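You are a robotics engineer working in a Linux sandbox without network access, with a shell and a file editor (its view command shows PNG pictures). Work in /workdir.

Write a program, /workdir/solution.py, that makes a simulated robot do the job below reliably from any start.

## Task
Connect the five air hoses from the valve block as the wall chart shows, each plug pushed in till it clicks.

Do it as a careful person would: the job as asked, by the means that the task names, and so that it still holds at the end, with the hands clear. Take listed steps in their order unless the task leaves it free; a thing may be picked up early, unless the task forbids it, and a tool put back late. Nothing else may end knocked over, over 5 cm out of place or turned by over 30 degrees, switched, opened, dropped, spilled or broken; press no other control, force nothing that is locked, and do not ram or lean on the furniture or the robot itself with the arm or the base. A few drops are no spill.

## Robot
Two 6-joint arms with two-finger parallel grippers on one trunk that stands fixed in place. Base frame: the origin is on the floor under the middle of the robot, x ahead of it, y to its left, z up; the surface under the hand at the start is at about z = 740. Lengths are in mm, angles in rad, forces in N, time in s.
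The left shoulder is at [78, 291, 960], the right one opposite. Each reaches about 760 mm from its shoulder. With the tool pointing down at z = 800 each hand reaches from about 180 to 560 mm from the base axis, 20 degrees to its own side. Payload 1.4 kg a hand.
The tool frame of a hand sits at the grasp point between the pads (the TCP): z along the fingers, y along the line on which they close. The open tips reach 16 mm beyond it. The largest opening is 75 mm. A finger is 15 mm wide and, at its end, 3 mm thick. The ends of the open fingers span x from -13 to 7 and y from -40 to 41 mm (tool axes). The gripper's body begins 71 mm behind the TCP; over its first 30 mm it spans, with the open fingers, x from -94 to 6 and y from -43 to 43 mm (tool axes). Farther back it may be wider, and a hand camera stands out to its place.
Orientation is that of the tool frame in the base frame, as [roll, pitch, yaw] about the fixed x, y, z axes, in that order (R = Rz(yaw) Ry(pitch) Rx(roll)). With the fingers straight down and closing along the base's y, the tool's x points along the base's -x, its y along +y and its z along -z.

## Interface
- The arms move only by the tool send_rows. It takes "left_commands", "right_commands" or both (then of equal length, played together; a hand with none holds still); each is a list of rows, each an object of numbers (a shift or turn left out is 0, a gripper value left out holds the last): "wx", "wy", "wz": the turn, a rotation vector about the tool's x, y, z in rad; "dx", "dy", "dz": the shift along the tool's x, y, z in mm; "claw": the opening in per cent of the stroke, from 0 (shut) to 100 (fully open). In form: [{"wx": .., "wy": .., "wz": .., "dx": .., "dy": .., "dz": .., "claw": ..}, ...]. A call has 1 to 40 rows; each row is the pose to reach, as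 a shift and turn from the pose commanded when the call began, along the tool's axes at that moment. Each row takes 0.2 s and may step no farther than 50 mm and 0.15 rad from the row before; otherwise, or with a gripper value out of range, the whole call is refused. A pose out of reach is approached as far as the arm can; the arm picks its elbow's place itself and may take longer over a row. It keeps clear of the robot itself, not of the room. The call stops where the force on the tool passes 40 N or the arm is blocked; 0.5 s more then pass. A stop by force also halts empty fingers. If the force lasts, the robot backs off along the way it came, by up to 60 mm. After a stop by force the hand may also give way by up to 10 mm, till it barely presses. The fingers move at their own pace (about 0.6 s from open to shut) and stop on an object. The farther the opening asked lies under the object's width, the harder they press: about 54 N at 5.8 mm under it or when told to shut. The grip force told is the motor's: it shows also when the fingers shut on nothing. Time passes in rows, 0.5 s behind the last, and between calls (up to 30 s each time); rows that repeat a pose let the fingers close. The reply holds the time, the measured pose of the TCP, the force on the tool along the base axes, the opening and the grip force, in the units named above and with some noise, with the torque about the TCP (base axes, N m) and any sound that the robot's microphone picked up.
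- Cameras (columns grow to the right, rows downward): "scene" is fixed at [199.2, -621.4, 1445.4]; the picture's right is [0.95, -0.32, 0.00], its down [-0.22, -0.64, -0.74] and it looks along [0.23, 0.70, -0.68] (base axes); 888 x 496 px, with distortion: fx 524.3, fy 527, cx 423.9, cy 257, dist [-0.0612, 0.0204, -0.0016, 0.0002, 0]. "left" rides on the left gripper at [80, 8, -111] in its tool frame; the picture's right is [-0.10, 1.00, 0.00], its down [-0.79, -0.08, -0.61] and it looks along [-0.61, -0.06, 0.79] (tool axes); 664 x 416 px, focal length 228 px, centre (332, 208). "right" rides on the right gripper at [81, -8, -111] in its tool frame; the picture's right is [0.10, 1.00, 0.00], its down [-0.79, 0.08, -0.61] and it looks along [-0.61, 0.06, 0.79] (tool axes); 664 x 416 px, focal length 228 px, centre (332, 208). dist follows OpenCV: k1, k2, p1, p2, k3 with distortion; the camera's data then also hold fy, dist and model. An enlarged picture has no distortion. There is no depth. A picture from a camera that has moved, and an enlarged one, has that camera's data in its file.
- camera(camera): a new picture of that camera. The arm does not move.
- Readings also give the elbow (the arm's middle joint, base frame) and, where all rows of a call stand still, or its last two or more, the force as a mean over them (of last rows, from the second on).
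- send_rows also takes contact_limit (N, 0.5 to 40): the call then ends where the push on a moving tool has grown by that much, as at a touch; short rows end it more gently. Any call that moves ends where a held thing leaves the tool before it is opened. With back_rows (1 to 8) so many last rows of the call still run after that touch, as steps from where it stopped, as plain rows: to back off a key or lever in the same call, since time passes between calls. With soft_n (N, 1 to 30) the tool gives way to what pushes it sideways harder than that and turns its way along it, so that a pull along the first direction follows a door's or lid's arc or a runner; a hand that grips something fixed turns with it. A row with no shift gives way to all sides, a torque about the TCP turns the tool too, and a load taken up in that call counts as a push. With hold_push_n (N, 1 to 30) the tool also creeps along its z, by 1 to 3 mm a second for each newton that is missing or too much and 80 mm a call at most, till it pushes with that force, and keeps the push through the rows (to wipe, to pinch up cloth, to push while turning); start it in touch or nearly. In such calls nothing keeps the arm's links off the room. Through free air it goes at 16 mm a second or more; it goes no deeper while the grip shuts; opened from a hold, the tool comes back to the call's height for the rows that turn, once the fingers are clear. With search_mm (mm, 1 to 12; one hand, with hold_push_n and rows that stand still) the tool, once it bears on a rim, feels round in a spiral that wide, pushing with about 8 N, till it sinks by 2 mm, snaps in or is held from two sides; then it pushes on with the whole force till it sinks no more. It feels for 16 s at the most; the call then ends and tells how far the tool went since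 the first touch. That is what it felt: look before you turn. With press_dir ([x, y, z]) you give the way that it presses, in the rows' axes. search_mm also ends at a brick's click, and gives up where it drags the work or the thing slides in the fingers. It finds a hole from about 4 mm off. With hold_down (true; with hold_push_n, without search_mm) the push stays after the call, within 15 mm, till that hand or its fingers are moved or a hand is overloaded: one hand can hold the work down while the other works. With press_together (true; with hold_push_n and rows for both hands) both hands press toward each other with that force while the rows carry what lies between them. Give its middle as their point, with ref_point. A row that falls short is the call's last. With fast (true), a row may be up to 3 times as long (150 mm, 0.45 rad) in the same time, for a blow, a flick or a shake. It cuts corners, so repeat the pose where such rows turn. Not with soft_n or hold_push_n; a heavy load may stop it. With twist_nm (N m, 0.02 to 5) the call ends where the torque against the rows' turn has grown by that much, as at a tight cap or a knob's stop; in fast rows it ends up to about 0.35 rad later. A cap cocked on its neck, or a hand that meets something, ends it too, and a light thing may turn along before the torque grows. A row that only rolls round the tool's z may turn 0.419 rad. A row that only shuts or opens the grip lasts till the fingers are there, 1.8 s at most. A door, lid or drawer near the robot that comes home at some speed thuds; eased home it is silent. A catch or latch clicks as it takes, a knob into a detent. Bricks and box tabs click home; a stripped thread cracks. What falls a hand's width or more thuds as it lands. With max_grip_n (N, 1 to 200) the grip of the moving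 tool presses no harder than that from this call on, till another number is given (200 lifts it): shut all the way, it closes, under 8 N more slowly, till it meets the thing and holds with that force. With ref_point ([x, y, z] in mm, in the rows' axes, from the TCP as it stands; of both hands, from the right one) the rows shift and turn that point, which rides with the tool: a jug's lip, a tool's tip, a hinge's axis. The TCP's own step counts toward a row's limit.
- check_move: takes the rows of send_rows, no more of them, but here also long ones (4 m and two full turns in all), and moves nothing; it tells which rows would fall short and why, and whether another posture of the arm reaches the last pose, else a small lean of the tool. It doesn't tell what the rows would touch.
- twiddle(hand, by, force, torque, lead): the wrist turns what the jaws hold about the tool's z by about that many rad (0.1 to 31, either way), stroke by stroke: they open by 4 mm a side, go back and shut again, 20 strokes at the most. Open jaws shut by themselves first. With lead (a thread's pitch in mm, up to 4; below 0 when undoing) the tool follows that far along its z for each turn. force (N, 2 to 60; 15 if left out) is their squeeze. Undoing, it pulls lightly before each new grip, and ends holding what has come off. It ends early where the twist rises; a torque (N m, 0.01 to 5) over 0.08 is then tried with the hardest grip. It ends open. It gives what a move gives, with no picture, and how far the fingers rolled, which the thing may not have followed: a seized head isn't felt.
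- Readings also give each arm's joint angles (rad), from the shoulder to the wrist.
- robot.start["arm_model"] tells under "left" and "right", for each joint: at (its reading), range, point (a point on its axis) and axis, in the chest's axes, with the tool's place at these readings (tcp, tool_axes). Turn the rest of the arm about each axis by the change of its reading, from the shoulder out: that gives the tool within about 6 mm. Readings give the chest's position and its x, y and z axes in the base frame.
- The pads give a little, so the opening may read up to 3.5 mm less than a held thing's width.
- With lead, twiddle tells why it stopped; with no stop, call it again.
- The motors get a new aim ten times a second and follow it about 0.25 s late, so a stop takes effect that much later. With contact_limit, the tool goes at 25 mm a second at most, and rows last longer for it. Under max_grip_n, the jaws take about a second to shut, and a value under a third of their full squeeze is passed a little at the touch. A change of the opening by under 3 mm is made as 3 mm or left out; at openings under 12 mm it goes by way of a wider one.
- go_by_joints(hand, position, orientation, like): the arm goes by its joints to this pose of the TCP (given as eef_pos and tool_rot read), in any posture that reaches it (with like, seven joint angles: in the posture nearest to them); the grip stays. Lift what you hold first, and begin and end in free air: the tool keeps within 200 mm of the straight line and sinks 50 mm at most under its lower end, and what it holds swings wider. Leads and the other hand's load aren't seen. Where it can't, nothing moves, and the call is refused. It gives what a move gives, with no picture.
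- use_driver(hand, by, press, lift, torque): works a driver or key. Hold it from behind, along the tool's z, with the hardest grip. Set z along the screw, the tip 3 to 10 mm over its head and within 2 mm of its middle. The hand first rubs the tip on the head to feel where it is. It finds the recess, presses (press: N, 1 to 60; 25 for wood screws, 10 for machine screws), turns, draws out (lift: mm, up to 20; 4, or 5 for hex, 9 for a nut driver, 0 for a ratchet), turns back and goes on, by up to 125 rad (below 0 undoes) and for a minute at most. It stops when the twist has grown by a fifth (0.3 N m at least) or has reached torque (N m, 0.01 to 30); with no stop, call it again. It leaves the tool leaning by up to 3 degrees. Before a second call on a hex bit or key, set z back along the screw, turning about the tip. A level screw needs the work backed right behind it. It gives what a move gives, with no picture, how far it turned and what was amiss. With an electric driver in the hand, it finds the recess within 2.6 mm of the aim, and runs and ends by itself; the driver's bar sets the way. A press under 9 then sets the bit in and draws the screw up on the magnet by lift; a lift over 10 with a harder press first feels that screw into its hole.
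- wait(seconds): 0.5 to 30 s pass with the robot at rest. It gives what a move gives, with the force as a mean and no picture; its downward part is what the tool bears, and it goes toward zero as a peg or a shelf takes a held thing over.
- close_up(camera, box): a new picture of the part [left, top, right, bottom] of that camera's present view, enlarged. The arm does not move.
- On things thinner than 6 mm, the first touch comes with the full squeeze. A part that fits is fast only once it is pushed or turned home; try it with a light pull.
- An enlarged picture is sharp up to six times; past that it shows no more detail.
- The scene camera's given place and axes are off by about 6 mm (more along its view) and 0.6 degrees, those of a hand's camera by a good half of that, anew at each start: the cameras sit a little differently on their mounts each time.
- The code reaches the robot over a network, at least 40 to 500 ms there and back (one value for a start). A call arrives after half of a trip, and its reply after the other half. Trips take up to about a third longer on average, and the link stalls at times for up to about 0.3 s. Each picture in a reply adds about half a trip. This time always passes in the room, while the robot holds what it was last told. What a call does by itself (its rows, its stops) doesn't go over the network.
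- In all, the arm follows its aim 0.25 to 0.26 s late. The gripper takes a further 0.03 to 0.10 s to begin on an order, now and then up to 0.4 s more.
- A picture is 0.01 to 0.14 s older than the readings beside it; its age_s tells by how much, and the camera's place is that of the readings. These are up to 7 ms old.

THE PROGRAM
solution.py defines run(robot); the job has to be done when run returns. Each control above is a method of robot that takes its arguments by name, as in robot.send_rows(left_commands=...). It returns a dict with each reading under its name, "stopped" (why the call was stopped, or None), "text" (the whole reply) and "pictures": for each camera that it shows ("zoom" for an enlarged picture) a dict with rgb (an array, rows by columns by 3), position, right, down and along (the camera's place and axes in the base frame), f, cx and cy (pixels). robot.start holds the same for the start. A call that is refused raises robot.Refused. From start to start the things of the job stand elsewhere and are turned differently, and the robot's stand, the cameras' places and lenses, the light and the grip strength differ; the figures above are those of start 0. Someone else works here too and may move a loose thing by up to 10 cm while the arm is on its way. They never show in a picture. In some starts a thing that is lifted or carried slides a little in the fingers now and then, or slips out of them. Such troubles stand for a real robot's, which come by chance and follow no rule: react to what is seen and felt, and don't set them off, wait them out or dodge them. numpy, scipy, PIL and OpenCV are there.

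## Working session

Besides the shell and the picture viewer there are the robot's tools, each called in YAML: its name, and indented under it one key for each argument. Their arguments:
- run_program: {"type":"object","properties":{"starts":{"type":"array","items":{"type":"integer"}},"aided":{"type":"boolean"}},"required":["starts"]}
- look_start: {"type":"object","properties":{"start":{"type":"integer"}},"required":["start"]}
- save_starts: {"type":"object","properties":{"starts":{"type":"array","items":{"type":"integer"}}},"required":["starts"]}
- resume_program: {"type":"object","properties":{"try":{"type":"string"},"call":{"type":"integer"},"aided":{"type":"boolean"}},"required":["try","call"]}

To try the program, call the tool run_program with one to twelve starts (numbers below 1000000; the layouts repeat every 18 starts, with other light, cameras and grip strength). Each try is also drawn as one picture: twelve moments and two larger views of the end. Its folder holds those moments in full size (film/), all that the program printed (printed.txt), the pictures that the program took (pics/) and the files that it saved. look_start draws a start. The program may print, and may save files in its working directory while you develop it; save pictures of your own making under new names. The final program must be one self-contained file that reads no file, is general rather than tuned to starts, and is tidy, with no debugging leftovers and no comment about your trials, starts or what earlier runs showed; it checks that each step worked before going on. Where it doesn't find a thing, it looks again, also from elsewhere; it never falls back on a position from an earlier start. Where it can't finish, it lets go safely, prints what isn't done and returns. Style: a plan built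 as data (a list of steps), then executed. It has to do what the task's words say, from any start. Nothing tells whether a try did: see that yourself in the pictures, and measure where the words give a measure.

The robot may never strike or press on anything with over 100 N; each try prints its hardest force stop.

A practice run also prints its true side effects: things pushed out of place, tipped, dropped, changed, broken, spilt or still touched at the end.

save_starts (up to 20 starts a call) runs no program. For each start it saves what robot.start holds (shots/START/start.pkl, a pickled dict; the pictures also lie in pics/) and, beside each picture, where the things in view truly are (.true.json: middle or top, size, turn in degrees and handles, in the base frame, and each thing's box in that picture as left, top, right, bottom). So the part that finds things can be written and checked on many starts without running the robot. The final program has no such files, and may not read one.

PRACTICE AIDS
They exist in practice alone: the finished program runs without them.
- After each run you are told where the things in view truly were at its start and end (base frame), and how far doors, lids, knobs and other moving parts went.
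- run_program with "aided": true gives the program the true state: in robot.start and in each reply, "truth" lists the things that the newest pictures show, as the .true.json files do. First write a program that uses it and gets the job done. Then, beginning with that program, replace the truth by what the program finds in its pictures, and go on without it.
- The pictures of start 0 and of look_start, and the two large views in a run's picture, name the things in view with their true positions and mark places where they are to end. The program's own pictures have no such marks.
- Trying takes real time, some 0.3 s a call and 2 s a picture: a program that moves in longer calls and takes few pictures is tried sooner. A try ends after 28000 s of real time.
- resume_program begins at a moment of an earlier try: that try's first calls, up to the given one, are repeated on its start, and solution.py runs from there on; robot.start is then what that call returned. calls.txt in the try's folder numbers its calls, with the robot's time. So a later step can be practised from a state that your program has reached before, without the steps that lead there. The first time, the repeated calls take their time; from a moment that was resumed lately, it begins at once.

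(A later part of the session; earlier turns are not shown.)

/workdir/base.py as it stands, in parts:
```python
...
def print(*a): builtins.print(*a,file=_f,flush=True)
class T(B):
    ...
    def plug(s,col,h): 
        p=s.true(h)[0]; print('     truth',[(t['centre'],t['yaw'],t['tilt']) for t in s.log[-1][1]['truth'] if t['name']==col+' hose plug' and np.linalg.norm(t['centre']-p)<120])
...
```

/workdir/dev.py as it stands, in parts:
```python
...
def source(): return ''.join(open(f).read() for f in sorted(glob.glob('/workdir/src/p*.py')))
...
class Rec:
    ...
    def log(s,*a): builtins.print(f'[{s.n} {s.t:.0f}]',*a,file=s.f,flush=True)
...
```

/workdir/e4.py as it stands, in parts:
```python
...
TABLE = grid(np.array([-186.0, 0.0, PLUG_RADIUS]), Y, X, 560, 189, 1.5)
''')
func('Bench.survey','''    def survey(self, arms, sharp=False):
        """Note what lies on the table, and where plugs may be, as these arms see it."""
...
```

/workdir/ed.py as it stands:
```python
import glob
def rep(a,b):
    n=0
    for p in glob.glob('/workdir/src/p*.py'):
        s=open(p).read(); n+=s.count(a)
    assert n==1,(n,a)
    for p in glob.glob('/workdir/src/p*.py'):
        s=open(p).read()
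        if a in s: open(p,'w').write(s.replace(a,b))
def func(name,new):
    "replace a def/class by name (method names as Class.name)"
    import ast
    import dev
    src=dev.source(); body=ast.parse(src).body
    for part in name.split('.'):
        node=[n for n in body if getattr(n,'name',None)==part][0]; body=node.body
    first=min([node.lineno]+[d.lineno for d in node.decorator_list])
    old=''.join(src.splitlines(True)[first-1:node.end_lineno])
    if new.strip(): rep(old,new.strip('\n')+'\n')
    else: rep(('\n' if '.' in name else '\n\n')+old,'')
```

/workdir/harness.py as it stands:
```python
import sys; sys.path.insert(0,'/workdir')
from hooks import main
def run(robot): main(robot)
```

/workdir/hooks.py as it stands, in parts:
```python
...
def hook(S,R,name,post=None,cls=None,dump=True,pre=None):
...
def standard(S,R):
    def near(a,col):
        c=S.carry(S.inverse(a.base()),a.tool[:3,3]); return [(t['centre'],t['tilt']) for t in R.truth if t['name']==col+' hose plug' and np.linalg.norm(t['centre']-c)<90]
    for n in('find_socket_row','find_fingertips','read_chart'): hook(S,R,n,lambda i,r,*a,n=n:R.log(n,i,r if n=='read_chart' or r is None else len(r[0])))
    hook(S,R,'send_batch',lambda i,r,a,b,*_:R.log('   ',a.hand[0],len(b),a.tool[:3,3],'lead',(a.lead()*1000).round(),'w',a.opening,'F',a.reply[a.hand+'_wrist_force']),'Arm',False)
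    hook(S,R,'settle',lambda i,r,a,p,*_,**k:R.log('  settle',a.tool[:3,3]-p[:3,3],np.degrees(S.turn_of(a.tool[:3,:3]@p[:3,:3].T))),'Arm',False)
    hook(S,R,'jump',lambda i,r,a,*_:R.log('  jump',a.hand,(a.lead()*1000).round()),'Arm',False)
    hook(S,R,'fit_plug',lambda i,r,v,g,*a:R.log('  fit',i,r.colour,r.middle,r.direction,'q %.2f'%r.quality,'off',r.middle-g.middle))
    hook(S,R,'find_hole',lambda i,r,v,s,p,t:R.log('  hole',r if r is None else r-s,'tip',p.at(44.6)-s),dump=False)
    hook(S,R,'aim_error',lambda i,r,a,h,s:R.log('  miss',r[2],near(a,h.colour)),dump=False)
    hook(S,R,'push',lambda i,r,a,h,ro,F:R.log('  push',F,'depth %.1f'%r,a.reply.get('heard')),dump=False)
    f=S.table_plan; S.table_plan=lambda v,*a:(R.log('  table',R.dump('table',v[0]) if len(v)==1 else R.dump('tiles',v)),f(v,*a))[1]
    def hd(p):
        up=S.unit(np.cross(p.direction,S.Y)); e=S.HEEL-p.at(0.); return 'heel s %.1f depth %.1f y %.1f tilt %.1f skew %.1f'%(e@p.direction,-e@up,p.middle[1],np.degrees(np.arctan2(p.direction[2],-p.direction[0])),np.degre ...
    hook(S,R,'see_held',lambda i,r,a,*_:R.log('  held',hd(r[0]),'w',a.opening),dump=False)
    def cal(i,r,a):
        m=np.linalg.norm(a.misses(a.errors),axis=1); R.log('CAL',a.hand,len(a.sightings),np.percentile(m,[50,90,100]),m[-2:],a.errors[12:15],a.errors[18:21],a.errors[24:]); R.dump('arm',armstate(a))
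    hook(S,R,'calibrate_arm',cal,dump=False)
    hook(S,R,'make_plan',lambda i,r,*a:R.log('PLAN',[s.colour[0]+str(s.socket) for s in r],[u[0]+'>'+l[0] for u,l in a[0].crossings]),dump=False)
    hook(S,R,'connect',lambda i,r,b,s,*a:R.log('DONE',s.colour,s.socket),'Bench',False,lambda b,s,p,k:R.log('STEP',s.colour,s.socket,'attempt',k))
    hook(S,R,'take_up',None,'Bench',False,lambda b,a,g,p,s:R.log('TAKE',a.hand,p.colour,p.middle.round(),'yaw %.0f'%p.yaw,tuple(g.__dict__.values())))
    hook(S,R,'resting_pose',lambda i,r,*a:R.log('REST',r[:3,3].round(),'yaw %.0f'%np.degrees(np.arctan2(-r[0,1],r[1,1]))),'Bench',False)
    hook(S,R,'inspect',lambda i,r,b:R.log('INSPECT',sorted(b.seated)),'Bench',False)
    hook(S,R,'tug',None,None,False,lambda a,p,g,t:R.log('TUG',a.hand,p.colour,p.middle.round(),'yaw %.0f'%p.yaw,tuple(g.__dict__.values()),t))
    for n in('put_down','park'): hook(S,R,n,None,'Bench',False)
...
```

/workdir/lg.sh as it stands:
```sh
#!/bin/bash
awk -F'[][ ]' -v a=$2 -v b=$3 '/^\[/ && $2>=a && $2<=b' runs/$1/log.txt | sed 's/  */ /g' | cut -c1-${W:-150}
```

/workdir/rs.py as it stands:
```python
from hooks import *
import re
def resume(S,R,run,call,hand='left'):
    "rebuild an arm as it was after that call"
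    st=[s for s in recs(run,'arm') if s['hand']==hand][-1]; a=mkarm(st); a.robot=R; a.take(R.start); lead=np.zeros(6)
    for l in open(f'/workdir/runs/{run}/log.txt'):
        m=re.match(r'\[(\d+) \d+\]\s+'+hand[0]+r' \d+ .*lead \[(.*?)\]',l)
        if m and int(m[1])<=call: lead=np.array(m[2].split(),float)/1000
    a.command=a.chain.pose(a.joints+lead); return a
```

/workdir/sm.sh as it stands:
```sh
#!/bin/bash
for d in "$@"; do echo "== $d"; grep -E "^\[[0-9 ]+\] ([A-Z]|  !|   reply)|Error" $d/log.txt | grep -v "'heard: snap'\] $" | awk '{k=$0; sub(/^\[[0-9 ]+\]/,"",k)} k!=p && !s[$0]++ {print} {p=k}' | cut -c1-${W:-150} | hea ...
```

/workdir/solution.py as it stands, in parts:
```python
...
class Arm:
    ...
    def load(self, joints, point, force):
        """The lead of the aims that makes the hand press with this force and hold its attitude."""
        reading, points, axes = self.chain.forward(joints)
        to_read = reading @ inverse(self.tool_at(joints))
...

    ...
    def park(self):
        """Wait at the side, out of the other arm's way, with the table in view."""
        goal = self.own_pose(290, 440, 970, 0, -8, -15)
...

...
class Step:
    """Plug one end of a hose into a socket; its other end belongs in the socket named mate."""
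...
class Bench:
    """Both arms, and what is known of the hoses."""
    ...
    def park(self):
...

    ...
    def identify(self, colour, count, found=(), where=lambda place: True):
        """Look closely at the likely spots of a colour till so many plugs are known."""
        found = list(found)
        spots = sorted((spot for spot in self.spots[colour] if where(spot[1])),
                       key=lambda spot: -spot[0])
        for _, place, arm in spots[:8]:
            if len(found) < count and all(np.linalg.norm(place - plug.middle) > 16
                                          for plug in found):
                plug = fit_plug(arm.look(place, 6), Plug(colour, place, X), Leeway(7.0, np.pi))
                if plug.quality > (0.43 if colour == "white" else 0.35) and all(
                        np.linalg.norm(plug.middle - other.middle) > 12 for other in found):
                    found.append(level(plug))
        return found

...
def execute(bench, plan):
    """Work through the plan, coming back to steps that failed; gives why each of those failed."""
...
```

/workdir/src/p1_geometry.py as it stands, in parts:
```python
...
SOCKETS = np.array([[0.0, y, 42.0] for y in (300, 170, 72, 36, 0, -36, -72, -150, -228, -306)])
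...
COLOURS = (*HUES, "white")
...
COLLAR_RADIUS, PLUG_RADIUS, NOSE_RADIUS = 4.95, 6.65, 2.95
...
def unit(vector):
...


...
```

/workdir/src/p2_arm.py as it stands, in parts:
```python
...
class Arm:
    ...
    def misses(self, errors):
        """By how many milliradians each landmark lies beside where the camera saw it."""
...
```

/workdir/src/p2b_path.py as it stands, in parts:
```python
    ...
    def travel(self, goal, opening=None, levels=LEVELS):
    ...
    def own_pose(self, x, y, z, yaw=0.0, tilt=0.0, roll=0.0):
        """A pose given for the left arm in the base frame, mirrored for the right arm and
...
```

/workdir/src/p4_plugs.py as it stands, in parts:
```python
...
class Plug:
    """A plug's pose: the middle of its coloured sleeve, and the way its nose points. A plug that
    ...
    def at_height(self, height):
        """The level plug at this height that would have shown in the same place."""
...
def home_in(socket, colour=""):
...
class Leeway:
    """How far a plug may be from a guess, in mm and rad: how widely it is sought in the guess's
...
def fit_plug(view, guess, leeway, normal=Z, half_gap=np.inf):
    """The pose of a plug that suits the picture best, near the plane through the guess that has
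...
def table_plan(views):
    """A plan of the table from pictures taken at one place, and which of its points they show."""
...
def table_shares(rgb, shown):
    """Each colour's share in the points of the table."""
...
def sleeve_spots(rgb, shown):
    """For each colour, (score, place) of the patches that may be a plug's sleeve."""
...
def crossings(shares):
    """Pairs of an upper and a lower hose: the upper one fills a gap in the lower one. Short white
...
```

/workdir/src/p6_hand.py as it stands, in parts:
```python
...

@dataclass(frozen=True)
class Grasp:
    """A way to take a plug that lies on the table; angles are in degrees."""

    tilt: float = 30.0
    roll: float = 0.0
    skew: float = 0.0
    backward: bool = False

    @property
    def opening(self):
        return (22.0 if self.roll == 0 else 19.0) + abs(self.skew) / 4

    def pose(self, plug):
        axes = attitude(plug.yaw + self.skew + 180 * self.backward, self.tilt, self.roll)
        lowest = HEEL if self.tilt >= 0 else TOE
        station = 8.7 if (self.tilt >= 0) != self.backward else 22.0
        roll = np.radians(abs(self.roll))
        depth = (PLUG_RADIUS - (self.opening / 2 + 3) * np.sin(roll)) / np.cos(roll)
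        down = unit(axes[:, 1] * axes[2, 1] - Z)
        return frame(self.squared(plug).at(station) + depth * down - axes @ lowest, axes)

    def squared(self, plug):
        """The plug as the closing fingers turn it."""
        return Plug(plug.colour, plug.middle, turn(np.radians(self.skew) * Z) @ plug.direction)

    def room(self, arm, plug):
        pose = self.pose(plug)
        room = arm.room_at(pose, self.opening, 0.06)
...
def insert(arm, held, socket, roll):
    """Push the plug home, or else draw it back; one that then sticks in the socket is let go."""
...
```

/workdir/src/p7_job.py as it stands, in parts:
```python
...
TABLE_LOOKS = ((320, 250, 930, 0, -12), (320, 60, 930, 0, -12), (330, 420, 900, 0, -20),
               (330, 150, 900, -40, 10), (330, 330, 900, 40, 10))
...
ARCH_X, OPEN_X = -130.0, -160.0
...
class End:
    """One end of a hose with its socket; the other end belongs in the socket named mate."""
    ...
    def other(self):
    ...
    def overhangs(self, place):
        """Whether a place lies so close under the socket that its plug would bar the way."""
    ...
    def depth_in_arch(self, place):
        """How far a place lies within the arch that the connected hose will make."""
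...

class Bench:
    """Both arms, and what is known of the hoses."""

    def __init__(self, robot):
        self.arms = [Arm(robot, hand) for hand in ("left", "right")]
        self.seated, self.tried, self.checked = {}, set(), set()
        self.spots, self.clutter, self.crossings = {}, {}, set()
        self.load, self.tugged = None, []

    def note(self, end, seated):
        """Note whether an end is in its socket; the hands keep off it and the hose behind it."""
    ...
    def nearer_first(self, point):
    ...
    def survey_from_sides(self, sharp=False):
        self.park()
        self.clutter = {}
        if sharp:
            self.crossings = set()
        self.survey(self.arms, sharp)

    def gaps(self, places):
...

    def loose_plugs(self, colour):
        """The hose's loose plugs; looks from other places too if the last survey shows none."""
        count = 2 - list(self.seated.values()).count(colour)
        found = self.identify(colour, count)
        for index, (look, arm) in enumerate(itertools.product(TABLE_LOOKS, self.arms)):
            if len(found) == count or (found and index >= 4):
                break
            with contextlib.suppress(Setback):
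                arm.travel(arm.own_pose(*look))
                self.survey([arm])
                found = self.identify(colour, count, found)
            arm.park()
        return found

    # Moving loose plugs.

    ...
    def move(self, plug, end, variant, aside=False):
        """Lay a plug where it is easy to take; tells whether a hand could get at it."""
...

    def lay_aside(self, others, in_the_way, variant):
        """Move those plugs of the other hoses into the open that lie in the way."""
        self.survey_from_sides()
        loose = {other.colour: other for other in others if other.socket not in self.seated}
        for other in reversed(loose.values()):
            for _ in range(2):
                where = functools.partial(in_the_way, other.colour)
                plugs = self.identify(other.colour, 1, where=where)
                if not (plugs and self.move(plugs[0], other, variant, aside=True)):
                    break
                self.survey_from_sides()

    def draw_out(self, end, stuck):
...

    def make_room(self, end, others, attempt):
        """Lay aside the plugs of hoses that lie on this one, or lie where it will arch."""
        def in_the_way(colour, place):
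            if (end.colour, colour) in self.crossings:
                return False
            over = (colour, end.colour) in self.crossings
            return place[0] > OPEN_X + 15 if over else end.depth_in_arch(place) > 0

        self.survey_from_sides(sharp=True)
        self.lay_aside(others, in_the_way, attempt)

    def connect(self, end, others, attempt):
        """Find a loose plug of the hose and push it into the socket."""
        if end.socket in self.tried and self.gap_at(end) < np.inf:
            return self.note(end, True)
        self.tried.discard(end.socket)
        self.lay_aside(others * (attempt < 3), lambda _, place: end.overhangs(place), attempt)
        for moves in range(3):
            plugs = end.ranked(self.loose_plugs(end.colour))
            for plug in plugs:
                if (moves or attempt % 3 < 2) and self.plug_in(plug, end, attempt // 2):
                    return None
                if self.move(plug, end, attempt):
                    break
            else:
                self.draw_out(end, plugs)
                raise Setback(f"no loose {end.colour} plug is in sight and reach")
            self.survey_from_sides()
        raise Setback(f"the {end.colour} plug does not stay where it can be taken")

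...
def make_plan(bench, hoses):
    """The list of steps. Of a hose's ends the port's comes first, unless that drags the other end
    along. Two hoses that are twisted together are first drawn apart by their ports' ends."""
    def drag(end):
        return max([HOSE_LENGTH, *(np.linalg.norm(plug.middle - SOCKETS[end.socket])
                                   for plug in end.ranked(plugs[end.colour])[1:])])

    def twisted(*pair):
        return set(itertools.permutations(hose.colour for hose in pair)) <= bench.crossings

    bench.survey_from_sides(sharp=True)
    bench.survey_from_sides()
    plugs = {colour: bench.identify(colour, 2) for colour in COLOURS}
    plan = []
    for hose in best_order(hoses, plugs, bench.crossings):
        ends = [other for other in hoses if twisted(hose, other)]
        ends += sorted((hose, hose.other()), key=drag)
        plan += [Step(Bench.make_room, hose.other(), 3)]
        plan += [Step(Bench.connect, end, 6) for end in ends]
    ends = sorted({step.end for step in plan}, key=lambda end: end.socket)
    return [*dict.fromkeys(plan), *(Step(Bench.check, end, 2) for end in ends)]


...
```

```bash
cd /workdir && cat > e8.py <<'E'
from ed import *
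rep("np.linalg.norm(place - plug.middle) > 16\n","np.linalg.norm(place - plug.middle) > 30\n")
rep("np.linalg.norm(plug.middle - other.middle) > 12 for","np.linalg.norm(plug.middle - other.middle) > 30 for")
s=open('hooks.py').read()
a=s.index("    hook(S,R,'make_plan'"); b=s.index("    hook(S,R,'tug'")
s=s[:a]+'''    cr=lambda b:sorted(u[0]+'>'+l[0] for u,l in b.crossings)
    hook(S,R,'make_plan',lambda i,r,*a:R.log('PLAN',*[s.end.colour[0]+str(s.end.socket) for s in r if s.action is S.Bench.connect],*cr(a[0])),dump=False)
    hook(S,R,'connect',lambda i,r,b,s,*a:R.log('DONE',s.colour,s.socket),'Bench',False,lambda b,s,p,k:R.log('STEP',s.colour,s.socket,'attempt',k))
    hook(S,R,'make_room',lambda i,r,b,s,*a:R.log('ROOM made',s.colour,*cr(b)),'Bench',False)
    hook(S,R,'check',None,'Bench',False)
    hook(S,R,'take_up',None,'Bench',False,lambda b,l:R.log('TAKE',l.arm.hand,l.plug.colour,l.plug.middle[:2].round(),'yaw %.0f'%l.plug.yaw,tuple(l.grasp.__dict__.values()),'aside'*l.aside))
    hook(S,R,'resting_pose',lambda i,r,*a:R.log('REST',r[:3,3].round(),'yaw %.0f'%np.degrees(np.arctan2(-r[0,1],r[1,1]))),'Bench',False)
    hook(S,R,'stand_off',lambda i,r,v,s,c:R.log('  gap',i,c,s[1],r))
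    hook(S,R,'gap_at',lambda i,r,b,e:R.log('GAP',e.colour,e.socket,'%.2f'%r),'Bench',False)
    hook(S,R,'reseat',None,'Bench',False,lambda b,e,g,v:R.log('RESEAT',e.colour,e.socket))
    for n in('seek','close_on','enter','click_home'): hook(S,R,n,None,None,False)
    hook(S,R,'haul',None,'Arm',False)
'''+s[b:]
s=s.replace("lambda i,r,v,s,p,t:R.log('  hole'","lambda i,r,v,s,p,*t:R.log('  hole'")
open('hooks.py','w').write(s)
E
python e8.py; cat > res3.py <<'E'
import sys; sys.path.insert(0,'/workdir')
from rs import *
def run(robot):
    S=load(); R=Rec(robot); standard(S,R)
    b=S.Bench.__new__(S.Bench); b.arms=[resume(S,R,'029_start21',527,h) for h in('left','right')]; b.load=None; b.tugged=[]
    b.seated,b.tried,b.checked={},set(),set()
    ends=[S.End(c,k,0) for k,c in enumerate('blue red yellow blue green red white yellow white green'.split())]
    for e in ends: b.note(e,True)
    try: print(S.execute(b,[S.Step(S.Bench.check,e,2) for e in ends]))
    except Exception as e: R.log('EXC',traceback.format_exc())
    b.park()
E
cp res3.py solution.py
```

```text
(no output)
```

resume_program:
  try: "029_start21"
  call: 527

```text
start 21: the program ran to its end; ended at 973 s after 71 calls; force stops 0; side effects: none; picture: runs/032_start21/film.png
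truly, at the start (base frame, mm): yellow air hose middle [398.0, 48.0, 743.0]; yellow hose plug middle [398.0, 274.0, 747.0], turned 180.0 degrees; yellow hose plug middle [420.0, -176.0, 747.0], turned 13.0 degrees; blue air hose middle [417.0, -39.0, 745.0]; blue hose plug middle [271.0, 89.0, 747.0], turned -107.0 degrees; blue hose plug middle [428.0, -244.0, 747.0], turned -13.0 degrees; green air hose middle [332.0, 135.0, 743.0]; green hose plug middle [327.0, 360.0, 747.0], turned -179.0 degrees; green hose plug middle [332.0, -91.0, 747.0], turned 0.0 degrees; red air hose middle [376.0, -75.0, 743.0]; red hose plug middle [373.0, 151.0, 747.0], turned -180.0 degrees; red hose plug middle [374.0, -301.0, 747.0], turned 0.0 degrees; white air hose middle [450.0, 78.0, 743.0]; white hose plug middle [494.0, 299.0, 747.0], turned 169.0 degrees; white hose plug middle [428.0, -145.0, 747.0], turned 1.0 degrees; copper nozzle middle [425.0, -640.0, 875.0], turned -90.0 degrees
truly, at the end (base frame, mm): yellow air hose middle [444.0, 14.0, 757.0]; yellow hose plug middle [535.0, 122.0, 782.0], turned -88.0 degrees; yellow hose plug middle [535.0, -100.0, 782.0], turned -89.0 degrees; blue air hose middle [472.0, 231.0, 762.0]; blue hose plug middle [535.0, 350.0, 782.0], turned 87.0 degrees; blue hose plug middle [535.0, 85.0, 782.0], turned 92.0 degrees; green air hose middle [457.0, -102.0, 776.0]; green hose plug middle [535.0, 50.0, 782.0], turned 84.0 degrees; green hose plug middle [535.0, -256.0, 782.0], turned -90.0 degrees; red air hose middle [425.0, 116.0, 761.0]; red hose plug middle [535.0, 220.0, 782.0], turned 89.0 degrees; red hose plug middle [535.0, 14.0, 782.0], turned 86.0 degrees; white air hose middle [497.0, -27.0, 775.0]; white hose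 plug middle [535.0, -22.0, 782.0], turned 95.0 degrees; white hose plug middle [535.0, -177.0, 782.0], turned -93.0 degrees; scrap tray middle [455.0, -450.0, 751.0], turned -90.0 degrees
{}
```

```bash
cd /workdir && ./sm.sh runs/032_start21; grep -n -A26 RESEAT runs/032_start21/log.txt | sed 's/  */ /g' | cut -c1-140 | head -30
```

```text
== runs/032_start21
[3 862] GAP blue 0 -0.17
[5 864] GAP red 1 -0.18
[7 867] GAP yellow 2 -0.22
[9 870] GAP blue 3 -0.01
[11 872] GAP green 4 1.74
[11 872] RESEAT green 4
[23 892] GAP green 4 -0.38
[25 895] GAP red 5 0.04
[28 903] GAP white 6 -0.14
[30 906] GAP yellow 7 -0.00
[32 908] GAP white 8 0.42
[34 911] GAP green 9 1.13
[34 911] RESEAT green 9
[45 929]    reply send_rows ['stopped in row 10 (right hand): the arm was blocked; the commanded pose is now the measured one'] STOPPED
[45 929]   ! send_batch Setback the right arm stopped in row 10 (right hand): the arm was blocked; the commanded pose is now the measured one 
[49 934] GAP green 9 -0.39
[53 941] GAP blue 0 -0.20
[55 944] GAP red 1 -0.21
[57 947] GAP yellow 2 -0.03
[59 950] GAP blue 3 0.28
[61 952] GAP green 4 -0.20
[63 955] GAP red 5 0.05
[66 963] GAP white 6 -0.03
[68 966] GAP yellow 7 -0.15
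[70 968] GAP white 8 0.25
27:[11 872] RESEAT green 4
28-[12 876] l 7 [-22.08 5.91 83.22] lead [14. 1. -0. 10. -3. 10.] w 21.7 F [-5.8, 3.7, 1.8]
29-[13 876] fit 11 green [-20.31 0.05 42.92] [1. 0. 0.01] q 0.57 off [-1.87 0.05 0.92]
30-[14 878] l 2 [-29.46 0.35 67.41] lead [ 12. -0. -2. 13. -10. 16.] w 21.7 F [0.4, -0.1, 1.0]
31-[14 878] settle [-0.05 0.31 -0.72] [ 0.45 -0.19 -0.26]
32-[15 880] l 7 [-29.29 -0.1 50.6 ] lead [ 10. -2. 3. 7. -16. 12.] w 21.7 F [0.3, -0.6, 0.9]
33-[15 880] settle [ 0.12 -0.15 0.47] [ 0.22 -0.06 0.23]
34-[16 880] fit 12 green [-22.32 0.15 43.4 ] [ 1. -0. -0.01] q 0.52 off [-2.01 0.11 0.47]
35-[17 882] l 1 [-29.38 -0.21 50.6 ] lead [ 10. -3. 6. 3. -15. 11.] w 12.2 F [0.2, -0.3, 1.7]
36-[18 882] fit 13 green [-22.19 -0.14 43.48] [ 1. 0. -0.02] q 0.43 off [0.23 0. 0.09]
37-[18 882] held heel s 10.8 depth 9.8 y -0.0 tilt 31.0 skew -0.1 w 12.2
38-[19 888] l 15 [-25.68 2.66 50.19] lead [ 3. 2. 1. -12. 1. 10.] w 12.2 F [-8.8, 3.9, 3.4]
39-[19 888] push 23.0 depth 11.2 None
40-[20 888] l 1 [-23.99 4.92 48.29] lead [ 6. -4. 3. -8. -5. 11.] w 23.9 F [-2.5, 1.2, 0.4]
41-[21 890] l 4 [-29.29 8.49 74. ] lead [ 9. -11. -10. 32. -2. 10.] w 23.9 F [2.5, -2.6, -0.8]
42-[22 892] l 7 [-37.4 6.51 137.06] lead [ 3. 2. -15. 18. -17. 6.] w 74.9 F [-11.3, 5.1, -2.9]
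43-[23 892] fit 14 green [-16.74 2. 42.89] [ 1. -0.01 0. ] q 0.65 off [2.96 2. 0.89]
44-[23 892] hole [0. 1.66 0.36] tip [12.86 1.73 0.9 ]
45-[23 892] gap 15 green 0.0 -0.38158974288884906
46-[23 892] GAP green 4 -0.38
47-[24 895] l 2 [-39.9 -24.87 136.45] lead [ 9. -4. -1. -3. -11. 8.] w 74.9 F [-9.8, 5.1, -1.9]
48-[25 895] fit 16 red [-18.23 -35.52 43.37] [ 1. -0. 0.02] q 0.64 off [1.47 0.48 1.37]
49-[25 895] hole [ 0. 0.22 -0.13] tip [11.36 0.48 1.89]
50-[25 895] gap 17 red -36.0 0.04416065251842838
51-[25 895] GAP red 5 0.04
52-[26 900] l 16 [-191.88 390.73 254.56] lead [ -0. 14. -20. 22. -13. -8.] w 74.9 F [-6.1, -2.7, -4.3]
53-[27 903] r 11 [-42.21 -76.99 140.53] lead [ 2. 12. -18. 10. 3. 6.] w 74.9 F [-1.5, -1.0, -0.9]
--
73:[34 911] RESEAT green 9
74-[35 915] r 9 [ -25.95 -305.93 86.27] lead [ 0. 6. 9. -13. -0. -4.] w 21.7 F [-0.4, -0.4, 2.4]
```

```bash
cd /workdir && cp harness.py solution.py
```

```text
(no output)
```

run_program:
  starts: [26,33]

```text
start 26: the program ran to its end; ended at 1130 s after 634 calls; force stops 0; side effects: none; picture: runs/033_start26/film.png
truly, at the start (base frame, mm): yellow air hose middle [434.0, -44.0, 743.0]; yellow hose plug middle [408.0, 180.0, 747.0], turned -175.0 degrees; yellow hose plug middle [454.0, -268.0, 747.0], turned 4.0 degrees; blue air hose middle [482.0, 116.0, 744.0]; blue hose plug middle [508.0, 338.0, 747.0], turned -11.0 degrees; blue hose plug middle [460.0, -106.0, 747.0], turned 168.0 degrees; green air hose middle [285.0, -1.0, 743.0]; green hose plug middle [300.0, 224.0, 747.0], turned 176.0 degrees; green hose plug middle [266.0, -226.0, 747.0], turned -4.0 degrees; red air hose middle [352.0, 88.0, 743.0]; red hose plug middle [363.0, 313.0, 747.0], turned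 177.0 degrees; red hose plug middle [337.0, -137.0, 747.0], turned -3.0 degrees; white air hose middle [459.0, 14.0, 746.0]; white hose plug middle [380.0, 187.0, 750.0], turned 77.0 degrees; white hose plug middle [432.0, -202.0, 747.0], turned 171.0 degrees
truly, at the end (base frame, mm): yellow air hose middle [428.0, 6.0, 761.0]; yellow hose plug middle [535.0, 122.0, 782.0], turned 92.0 degrees; yellow hose plug middle [535.0, -100.0, 782.0], turned 86.0 degrees; blue air hose middle [477.0, 178.0, 770.0]; blue hose plug middle [535.0, 350.0, 782.0], turned -88.0 degrees; blue hose plug middle [535.0, 86.0, 782.0], turned -90.0 degrees; green air hose middle [445.0, -102.0, 769.0]; green hose plug middle [535.0, 50.0, 782.0], turned 93.0 degrees; green hose plug middle [535.0, -256.0, 782.0], turned 91.0 degrees; red air hose middle [425.0, 117.0, 761.0]; red hose plug middle [535.0, 220.0, 782.0], turned 91.0 degrees; red hose plug middle [535.0, 14.0, 782.0], turned 86.0 degrees; white air hose middle [488.0, -45.0, 763.0]; white hose plug middle [535.0, -22.0, 782.0], turned 92.0 degrees; white hose plug middle [535.0, -178.0, 782.0], turned -90.0 degrees; scrap tray middle [455.0, -450.0, 751.0], turned -90.0 degrees
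All five hoses are connected as the chart shows.

start 33: the program ran to its end; ended at 1102 s after 695 calls; force stops 0; side effects: none; picture: runs/033_start33/film.png
truly, at the start (base frame, mm): yellow air hose middle [392.0, -23.0, 743.0]; yellow hose plug middle [399.0, 203.0, 747.0], turned 178.0 degrees; yellow hose plug middle [379.0, -248.0, 747.0], turned -3.0 degrees; blue air hose middle [462.0, 106.0, 744.0]; blue hose plug middle [435.0, 330.0, 747.0], turned -176.0 degrees; blue hose plug middle [485.0, -118.0, 747.0], turned 13.0 degrees; green air hose middle [304.0, 142.0, 743.0]; green hose plug middle [330.0, 366.0, 747.0], turned 173.0 degrees; green hose plug middle [273.0, -82.0, 747.0], turned -7.0 degrees; red air hose middle [479.0, -91.0, 743.0]; red hose plug middle [508.0, 132.0, 747.0], turned 172.0 degrees; red hose plug middle [445.0, -314.0, 747.0], turned -8.0 degrees; white air hose middle [460.0, 141.0, 743.0]; white hose plug middle [482.0, 365.0, 747.0], turned 175.0 degrees; white hose plug middle [436.0, -82.0, 747.0], turned -6.0 degrees
truly, at the end (base frame, mm): yellow air hose middle [428.0, 9.0, 759.0]; yellow hose plug middle [535.0, 122.0, 782.0], turned 91.0 degrees; yellow hose plug middle [535.0, -100.0, 782.0], turned 92.0 degrees; blue air hose middle [438.0, 205.0, 765.0]; blue hose plug middle [535.0, 350.0, 782.0], turned 90.0 degrees; blue hose plug middle [535.0, 87.0, 782.0], turned -97.0 degrees; green air hose middle [446.0, -104.0, 767.0]; green hose plug middle [535.0, 50.0, 782.0], turned 87.0 degrees; green hose plug middle [536.0, -256.0, 782.0], turned 93.0 degrees; red air hose middle [489.0, 76.0, 758.0]; red hose plug middle [535.0, 220.0, 782.0], turned -90.0 degrees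; red hose plug middle [535.0, 14.0, 782.0], turned -89.0 degrees; white air hose middle [429.0, -102.0, 759.0]; white hose plug middle [535.0, -22.0, 782.0], turned 89.0 degrees; white hose plug middle [535.0, -178.0, 782.0], turned -97.0 degrees; scrap tray middle [455.0, -450.0, 751.0], turned -90.0 degrees
All five hoses are connected as the chart shows.
```

```bash
cd /workdir; cat > sm2.sh <<'E'
#!/bin/bash
# compact story of a run
for d in "$@"; do echo "== $d"; N=2000 W=${W:-130} ./sm.sh $d | grep -vE "^==|STEP|CAL|! connect|! send_batch|! settle|! haul|heard: snap'\] $|GAP .* -?0\.[0-5]" | sed -E 's/  +/ /g; s/^\[([0-9]+) [0-9]+\]/\1/; s/\[ /[/; s/\. / /g; s/\.\]/]/; s/ \(30, 0, 0, False\)//; s/, False//; s/Setback //; s/left/L/; s/right/R/' | awk '{printf "%s%s",$0,(/DONE|PLAN/?"\n":"; ")} END{print ""}' | head -${M:-40}; done
E
chmod +x sm2.sh; ./sm2.sh runs/033_*; cat tv.py rv.py sv.py
```

```text
== runs/033_start26
102 PLAN w8 b3 b0 w6 y7 y2 r1 r5 g4 g9 b>w w>b w>r w>y
112 ROOM made blue b>w w>b w>r w>y; 116 TAKE R white [-117 -242] yaw -95 (30, 0, 10) ; 149 DONE white 8
154 TAKE L blue [-87 -146] yaw -87 ; 192 DONE blue 3
196 TAKE L blue [-39 251] yaw 62 (30, -7, 0) ; 230 DONE blue 0
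241 ROOM made white b>w b>y w>b w>y; 244 TAKE R white [-157 144] yaw 108 (30, -7, 0) ; 254 ! close_on something holds the R hand back ; 254 ! take_up something holds the R hand back ; 260 TAKE R white [-155 149] yaw 108 (30, -7, 0) ; 273 ! close_on something holds the R hand back ; 273 ! take_up something holds the R hand back ; 279 TAKE L white [-155 145] yaw 108 (-15, 0, 0, True) ; 308 REST [-170 16 17] yaw -90; 319 TAKE R white [-182 29] yaw 118 (30, 0, -10) ; 356 DONE white 6
367 ROOM made yellow; 377 TAKE R yellow [-94 -302] yaw -82 ; 408 DONE yellow 7
412 TAKE R yellow [-125 117] yaw 101 (30, 0, -10) ; 446 DONE yellow 2
457 ROOM made red y>b y>w; 461 TAKE L red [-181 255] yaw 84 ; 492 DONE red 1
496 TAKE L red [-209 -169] yaw -94 ; 528 DONE red 5
539 ROOM made green r>b r>w r>y y>b y>w; 543 TAKE R green [-243 166] yaw 85 ; 572 DONE green 4
576 TAKE R green [-277 -267] yaw -94 (30, -7, 20) ; 609 DONE green 9
633 GAP green 9 0.62; 634 END cpu 191; 
== runs/033_start33
105 PLAN r5 r1 b3 b0 w6 w8 y7 y2 g4 g9 b>r b>w
117 TAKE L blue [-113 268] yaw 91 (15, 0, 0) aside; 131 REST [-170 295 17] yaw 90; 142 TAKE R blue [-57 -103] yaw -65 (0, 0, 0, True) aside; 156 REST [-210 -141 16] yaw 120; 169 ROOM made red b>r b>w; 173 TAKE R red [-100 -355] yaw -97 ; 206 DONE red 5
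210 TAKE L red [-37 63] yaw 76 (30, -7, 0) ; 244 DONE red 1
256 ROOM made blue r>w; 260 TAKE L blue [-212 -137] yaw -62 ; 288 DONE blue 3
292 TAKE L blue [-166 279] yaw 66 ; 323 DONE blue 0
334 ROOM made white b>r b>w b>y r>w; 347 TAKE L white [-66 307] yaw 86 (-15, 0, 30) ; 359 REST [-130 345 17] yaw 90; 372 TAKE L white [-128 344] yaw 101 ; 406 DONE white 6
411 TAKE L white [-119 -77] yaw -123 (15, 0, 0) ; 425 REST [-114 -98 17] yaw -30; 442 TAKE R white [-103 -103] yaw -59 ; 478 DONE white 8
489 ROOM made yellow b>r b>y r>w w>y; 493 TAKE R yellow [-167 -289] yaw -91 (30, 0, 10) ; 526 DONE yellow 7
530 TAKE L yellow [-141 133] yaw 54 ; 562 DONE yellow 2
573 ROOM made green b>r b>y r>w w>r y>r y>w; 577 TAKE L green [-220 304] yaw 81 ; 607 DONE green 4
611 TAKE L green [-272 -119] yaw -74 (15, 0, 0) ; 630 REST [-134 -38 17] yaw -30; 642 TAKE R green [-133 -45] yaw -21 ; 672 DONE green 9
695 END cpu 210; 
# plan views of the table at the surveys nearest before given calls
from dev import *
S=load(); ims=[]
for arg in sys.argv[1:]:
    if 'start' in arg: run=arg; fs=sorted(glob.glob(f'runs/{run}/rec/*_table.pkl')); continue
    g=[f for f in fs if int(f.split('_')[-2])<=int(arg)][-2:]
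    pts=S.grid(np.array([-130.,0,5]),-S.Y,-S.X,420,160,1.1); best=np.full(pts.shape[:2],1e9); im=np.zeros(pts.shape,np.float32)
    for f in g:
        v=pickle.load(open(f,'rb')); d=np.linalg.norm(pts-v.eye,axis=-1)+1e4*~v.shows(pts); m=d<best; im[m]=v.sample(pts)[m]; best=np.minimum(best,d)
    im=np.clip(im,0,255).astype(np.uint8); cv2.putText(im,run+' '+arg,(2,14),0,.5,(255,255,0)); ims.append(im)
mont('v/t.png',ims,2)
# raw views of the records at given calls
from dev import *
S=load(); ims=[]
for arg in sys.argv[1:]:
    if 'start' in arg: run=arg; fs=sorted(glob.glob(f'runs/{run}/rec/*.pkl')); continue
    f=[f for f in fs if int(f.split('/')[-1].split('_')[1])<=int(arg)][-1]; o=pickle.load(open(f,'rb'))
    while not hasattr(o,'rgb'): o=o[0]
    im=cv2.resize(o.rgb.astype(np.uint8),(498,312),interpolation=cv2.INTER_AREA); cv2.putText(im,run+' '+f.split('/')[-1][5:-4],(2,14),0,.5,(255,255,0)); ims.append(im)
mont('v/t.png',ims,3)
from dev import *
S=load()
ims=[]
for arg in sys.argv[1:]:
    if 'start' in arg: run=arg; continue
    lo,_,hi=arg.partition('-')
    for i in range(int(lo),int(hi or lo)+1):
        f=glob.glob(f'runs/{run}/rec/{i:04d}_*')[0]; o=pickle.load(open(f,'rb'))
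        if 'fit_plug' in f: im=drawplug(o[0][0],o[2],240,20 if len(o[0])>3 else 34)
        elif 'table' in f: im=np.ascontiguousarray(o.rgb[::-1,::-1]).astype(np.uint8)
        else: continue
        cv2.putText(im,str(i),(2,30),0,.5,(255,255,0)); ims.append(im)
big=[i for i in ims if i.shape[1]>300]; sm=[i for i in ims if i.shape[1]<=300]
if big: mont('v/t.png',big,2)
if sm: mont('v/a.png',sm,min(6,len(sm)))
```

```bash
cd /workdir && python tv.py 033_start26 115 153 195 243 318 366 033_start33 116 172 255 333 410 488; ./lg.sh 033_start33 252 259 | head; ./lg.sh 033_start33 334 347 | head -20
```

```text
[253 371] table 68
[254 371] table 69
[255 371] table 70
[256 371] fit 71 white [-70.03 279.17 5.91] [-0.2 -0.97 0.11] q 0.32 off [ 1.97 4.67 -0.74]
[256 371] ROOM made blue r>w
[256 371] STEP blue 3 attempt 0
[257 371] table 72
[258 371] table 73
[259 371] fit 74 blue [-169.16 273.29 6.64] [ 0.19 0.98 -0.07] q 0.59 off [ 0.34 1.79 -0.01]
[334 492] table 97
[334 492] ROOM made white b>r b>w b>y r>w
[334 492] STEP white 6 attempt 0
[335 492] table 98
[336 492] table 99
[337 492] fit 100 white [-113.23 -126.11 7.11] [-0.12 -0.99 0. ] q 0.64 off [-0.73 8.89 0.46]
[338 492] fit 101 white [-67.75 312.24 6.77] [-0.15 -0.99 0.01] q 0.40 off [-1.75 -4.26 0.12]
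[339 492] fit 102 white [-22.8 -70.08 6.48] [0.67 0.74 0.03] q 0.00 off [ 4.2 6.42 -0.17]
[340 492] fit 103 white [-153.06 154.53 5.92] [-0.97 -0.24 0.01] q 0.27 off [-6.06 1.53 -0.73]
[341 492] fit 104 white [-47.68 -52.62 6.48] [-0.82 0.58 0.01] q 0.00 off [-4.18 2.88 -0.17]
[342 492] fit 105 white [-11.64 -61.69 6.99] [ 0.15 0.99 -0.03] q 0.32 off [-2.64 4.31 0.34]
[343 492] fit 106 white [ 2.6 -119.59 6.52] [-0.02 -1. -0.01] q 0.00 off [ 1.1 0.41 -0.13]
[344 513] l 7 [-209.46 195.86 188.19] lead [15. 0. 10. -4. 10. 14.] w 24.2 F [0.7, 0.0, 2.1]
[345 513] table 107
[346 513] fit 108 white [-67.24 306.52 7.77] [0.08 1. 0.02] q 0.55 off [-1.24 -0.98 1.12]
[347 518] l 8 [-188.3 390.69 257.05] lead [ -2. -15. 23. -8. -4. 0.] w 24.2 F [-6.6, -3.8, -3.9]
[347 518] TAKE left white [-66. 307.] yaw 86 (-15, 0, 30, False) 
```

View /workdir/v/t.png

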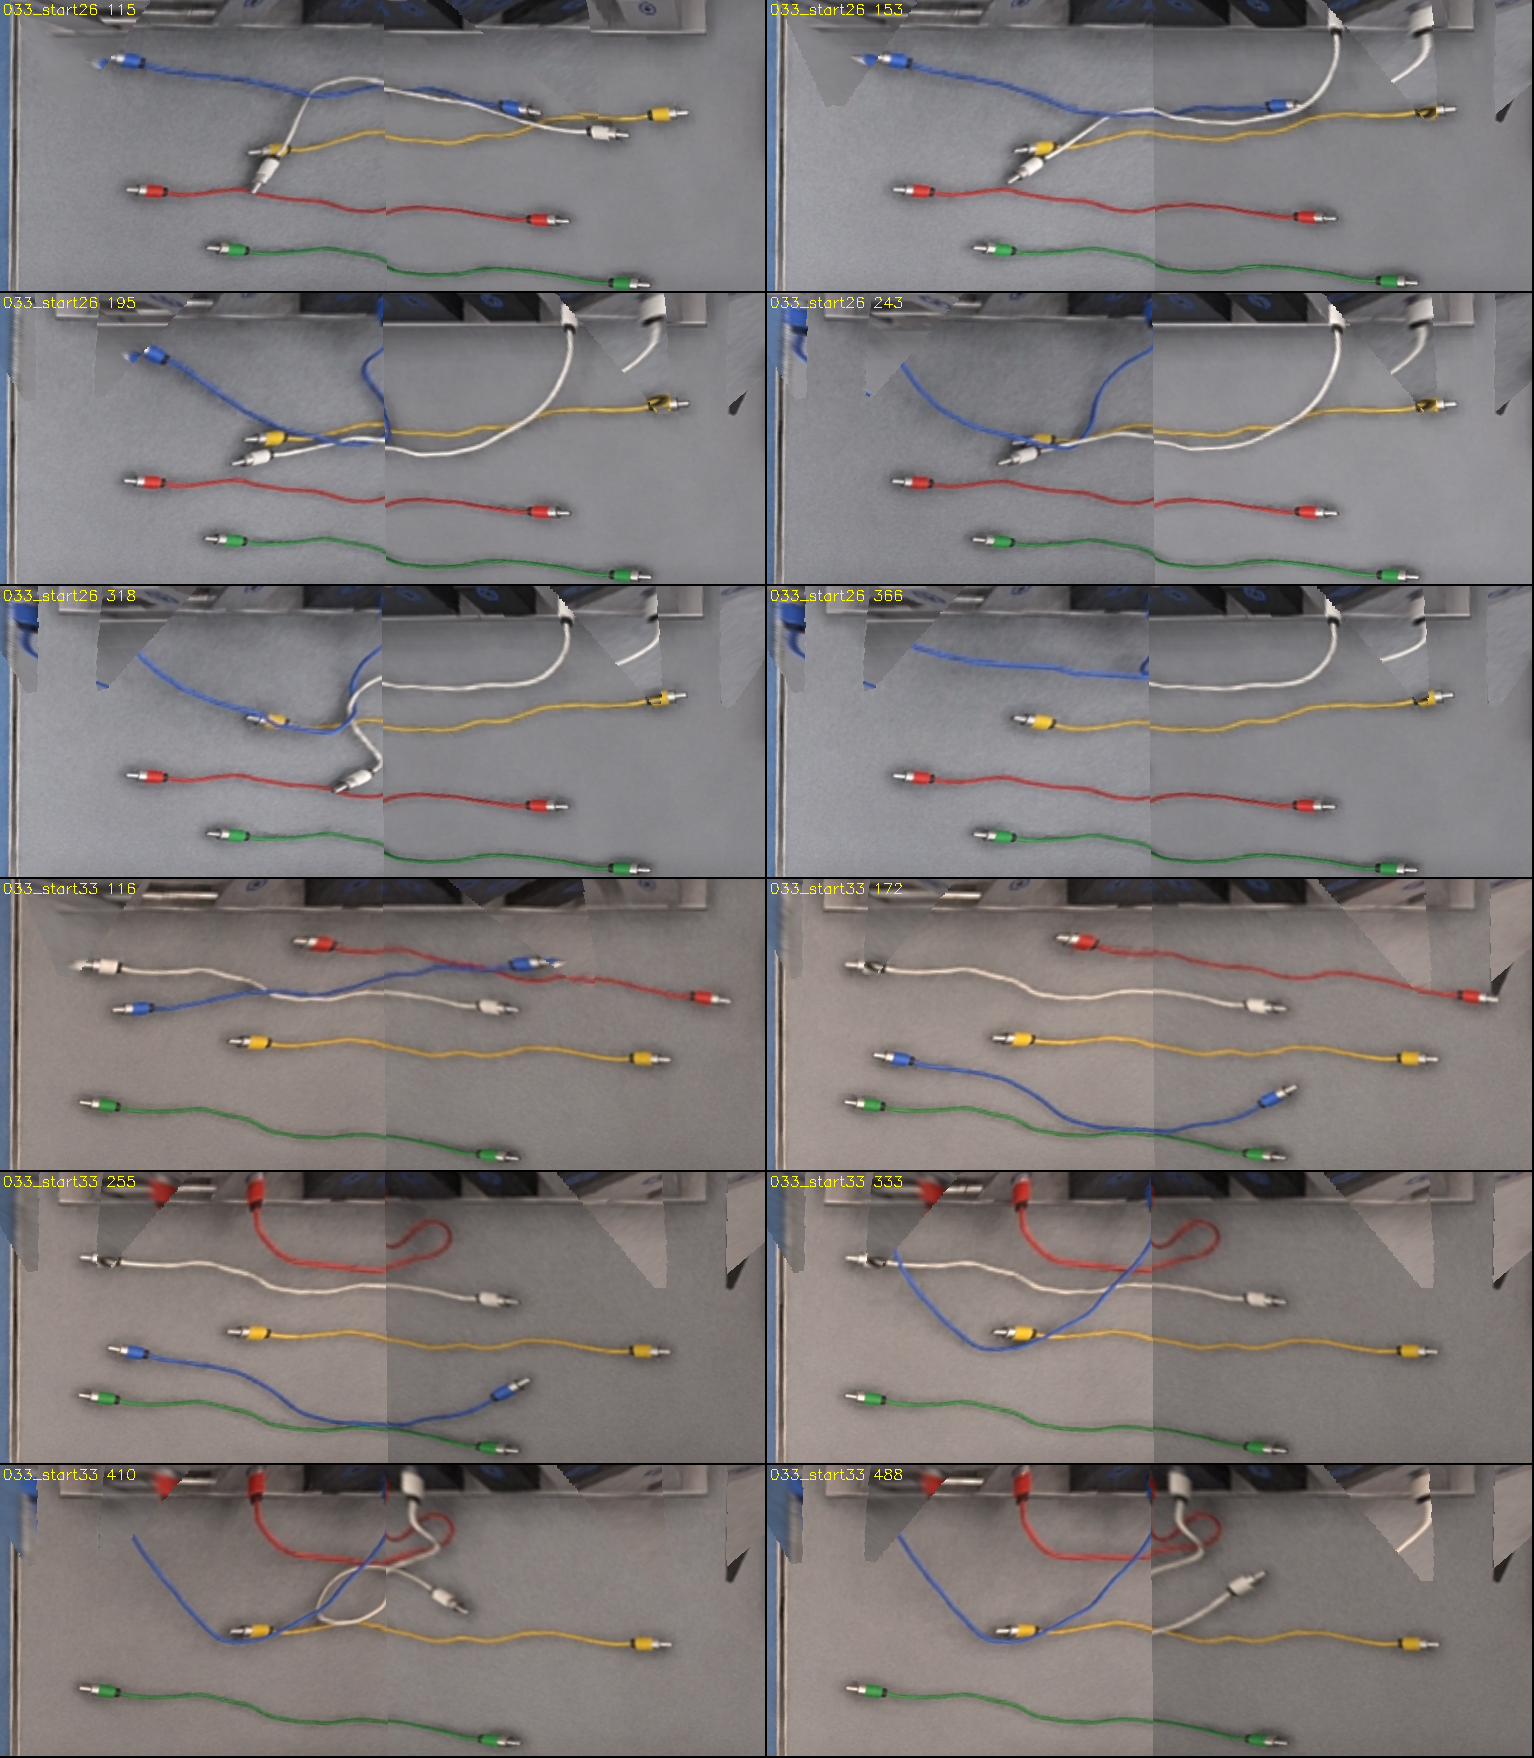

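```bash
cd /workdir && cat > e9.py <<'E'
from ed import *
func('Bench.survey','''
    def survey(self, arm, sharp=False):
        """Note the hoses that an arm sees on the table; gives the spots where plugs may be."""
        views = [arm.look((x, arm.side * y, 0), 2.6)
                 for x in (-250, -80) for y in (260, 70)] if sharp else [arm.look()]
        plan, eye = table_plan(views), views[0].eye
        shares = table_shares(*plan)
        if sharp:
            self.crossings |= crossings(shares)
        for colour, share in shares.items():
            self.clutter.setdefault(colour, []).append(TABLE[share > 0.3])
        seated = [home_in(SOCKETS[socket]).middle - eye for socket in self.seated]
        return [Spot(colour, place, score - 1e-4 * np.linalg.norm(place - eye), arm)
                for colour, spots in sleeve_spots(*plan).items() for score, place in spots
                if all(np.linalg.norm(np.cross(way, unit(place - eye))) > 13 for way in seated)]
''')
rep("        self.survey(self.arms, sharp)\n","        self.spots = [spot for arm in self.arms for spot in self.survey(arm, sharp)]\n")
rep("self.spots, self.clutter, self.crossings = {}, {}, set()","self.spots, self.clutter, self.crossings = [], {}, set()")
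func('Bench.identify','')
rep('''class Bench:
''','''@dataclass
class Spot:
    """A patch on the table that may be a plug, and the arm that sees it."""

    colour: str
    place: np.ndarray
    score: float
    arm: Arm


def identify(spots, colour, count, found=()):
    """Look closely at the likeliest spots of a colour till so many plugs are known."""
    def is_new(place):
        return all(np.linalg.norm(place - plug.middle) > 30 for plug in found)

    found = list(found)
    spots = sorted((spot for spot in spots if spot.colour == colour), key=lambda spot: -spot.score)
    for spot in spots[:6]:
        if len(found) < count and is_new(spot.place):
            view, guess = spot.arm.look(spot.place, 6), Plug(colour, spot.place, X)
            plug = fit_plug(view, guess, Leeway(7.0, np.pi)).at_height(PLUG_RADIUS)
            if plug.quality > (0.43 if colour == "white" else 0.35) and is_new(plug.middle):
                found.append(plug)
    return found


class Bench:
''')
func('Bench.loose_plugs','''
    def loose_plugs(self, colour):
        """The hose's loose plugs; looks from other places for those that the survey misses."""
        count = 2 - list(self.seated.values()).count(colour)
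        found = identify(self.spots, colour, count)
        arms = self.nearer_first(-found[0].middle) if found else self.arms
        for index, (look, arm) in enumerate(itertools.product(TABLE_LOOKS, arms)):
            if len(found) == count or (found and index >= 4):
                break
            with contextlib.suppress(Setback):
                arm.travel(arm.own_pose(*look))
                found = identify(self.survey(arm), colour, count, found)
            arm.park()
        return found
''')
func('Bench.lay_aside','''
    def lay_aside(self, others, in_the_way, variant):
        """Move those plugs of the other hoses into the open that are found to be in the way."""
        self.survey_from_sides()
        loose = {other.colour: other for other in others if other.socket not in self.seated}
        for other in reversed(loose.values()):
            for _ in range(2):
                plugs = sorted(in_the_way(other.colour), key=lambda plug: -plug.middle[0])
                if not any(self.move(plug, other, variant, aside=True) for plug in plugs):
                    break
                self.survey_from_sides()
''')
func('Bench.make_room','''
    def make_room(self, end, others, attempt):
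        """Lay aside the plugs of hoses that lie on this one, or lie where it will arch. A hose
        that runs under it stays, as it would get wound round it."""
        def in_the_way(colour):
            if (end.colour, colour) in self.crossings:
                return []
            if (colour, end.colour) in self.crossings:
                return [plug for plug in self.loose_plugs(colour) if plug.middle[0] > OPEN_X + 15]
            return [plug for plug in self.loose_plugs(colour) if end.depth_in_arch(plug.middle)]

        self.survey_from_sides(sharp=True)
        self.lay_aside(others, in_the_way, attempt)
''')
rep('''        """Find a loose plug of the hose and push it into the socket."""
''','''        """Find a loose plug of the hose and push it into the socket."""
        def in_the_way(colour):
            return identify((spot for spot in self.spots if end.overhangs(spot.place)), colour, 1)

''')
rep("self.lay_aside(others * (attempt < 3), lambda _, place: end.overhangs(place), attempt)","self.lay_aside(others if attempt < 3 else [], in_the_way, attempt)")
rep("{colour: bench.identify(colour, 2) for colour in COLOURS}","{colour: bench.loose_plugs(colour) for colour in COLOURS}")
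rep("""    along. Two hoses that are twisted together are first drawn apart by their ports' ends.""","""    along. A hose that is twisted round the one in hand is first made fast at its own port.""")
E
python e9.py && python -c "
import dev; S=dev.load()" && python -m pyflakes <(python -c "import dev;print(dev.source(),end='')") 2>&1 | head
```

```text
python3.13: No module named pyflakes
```

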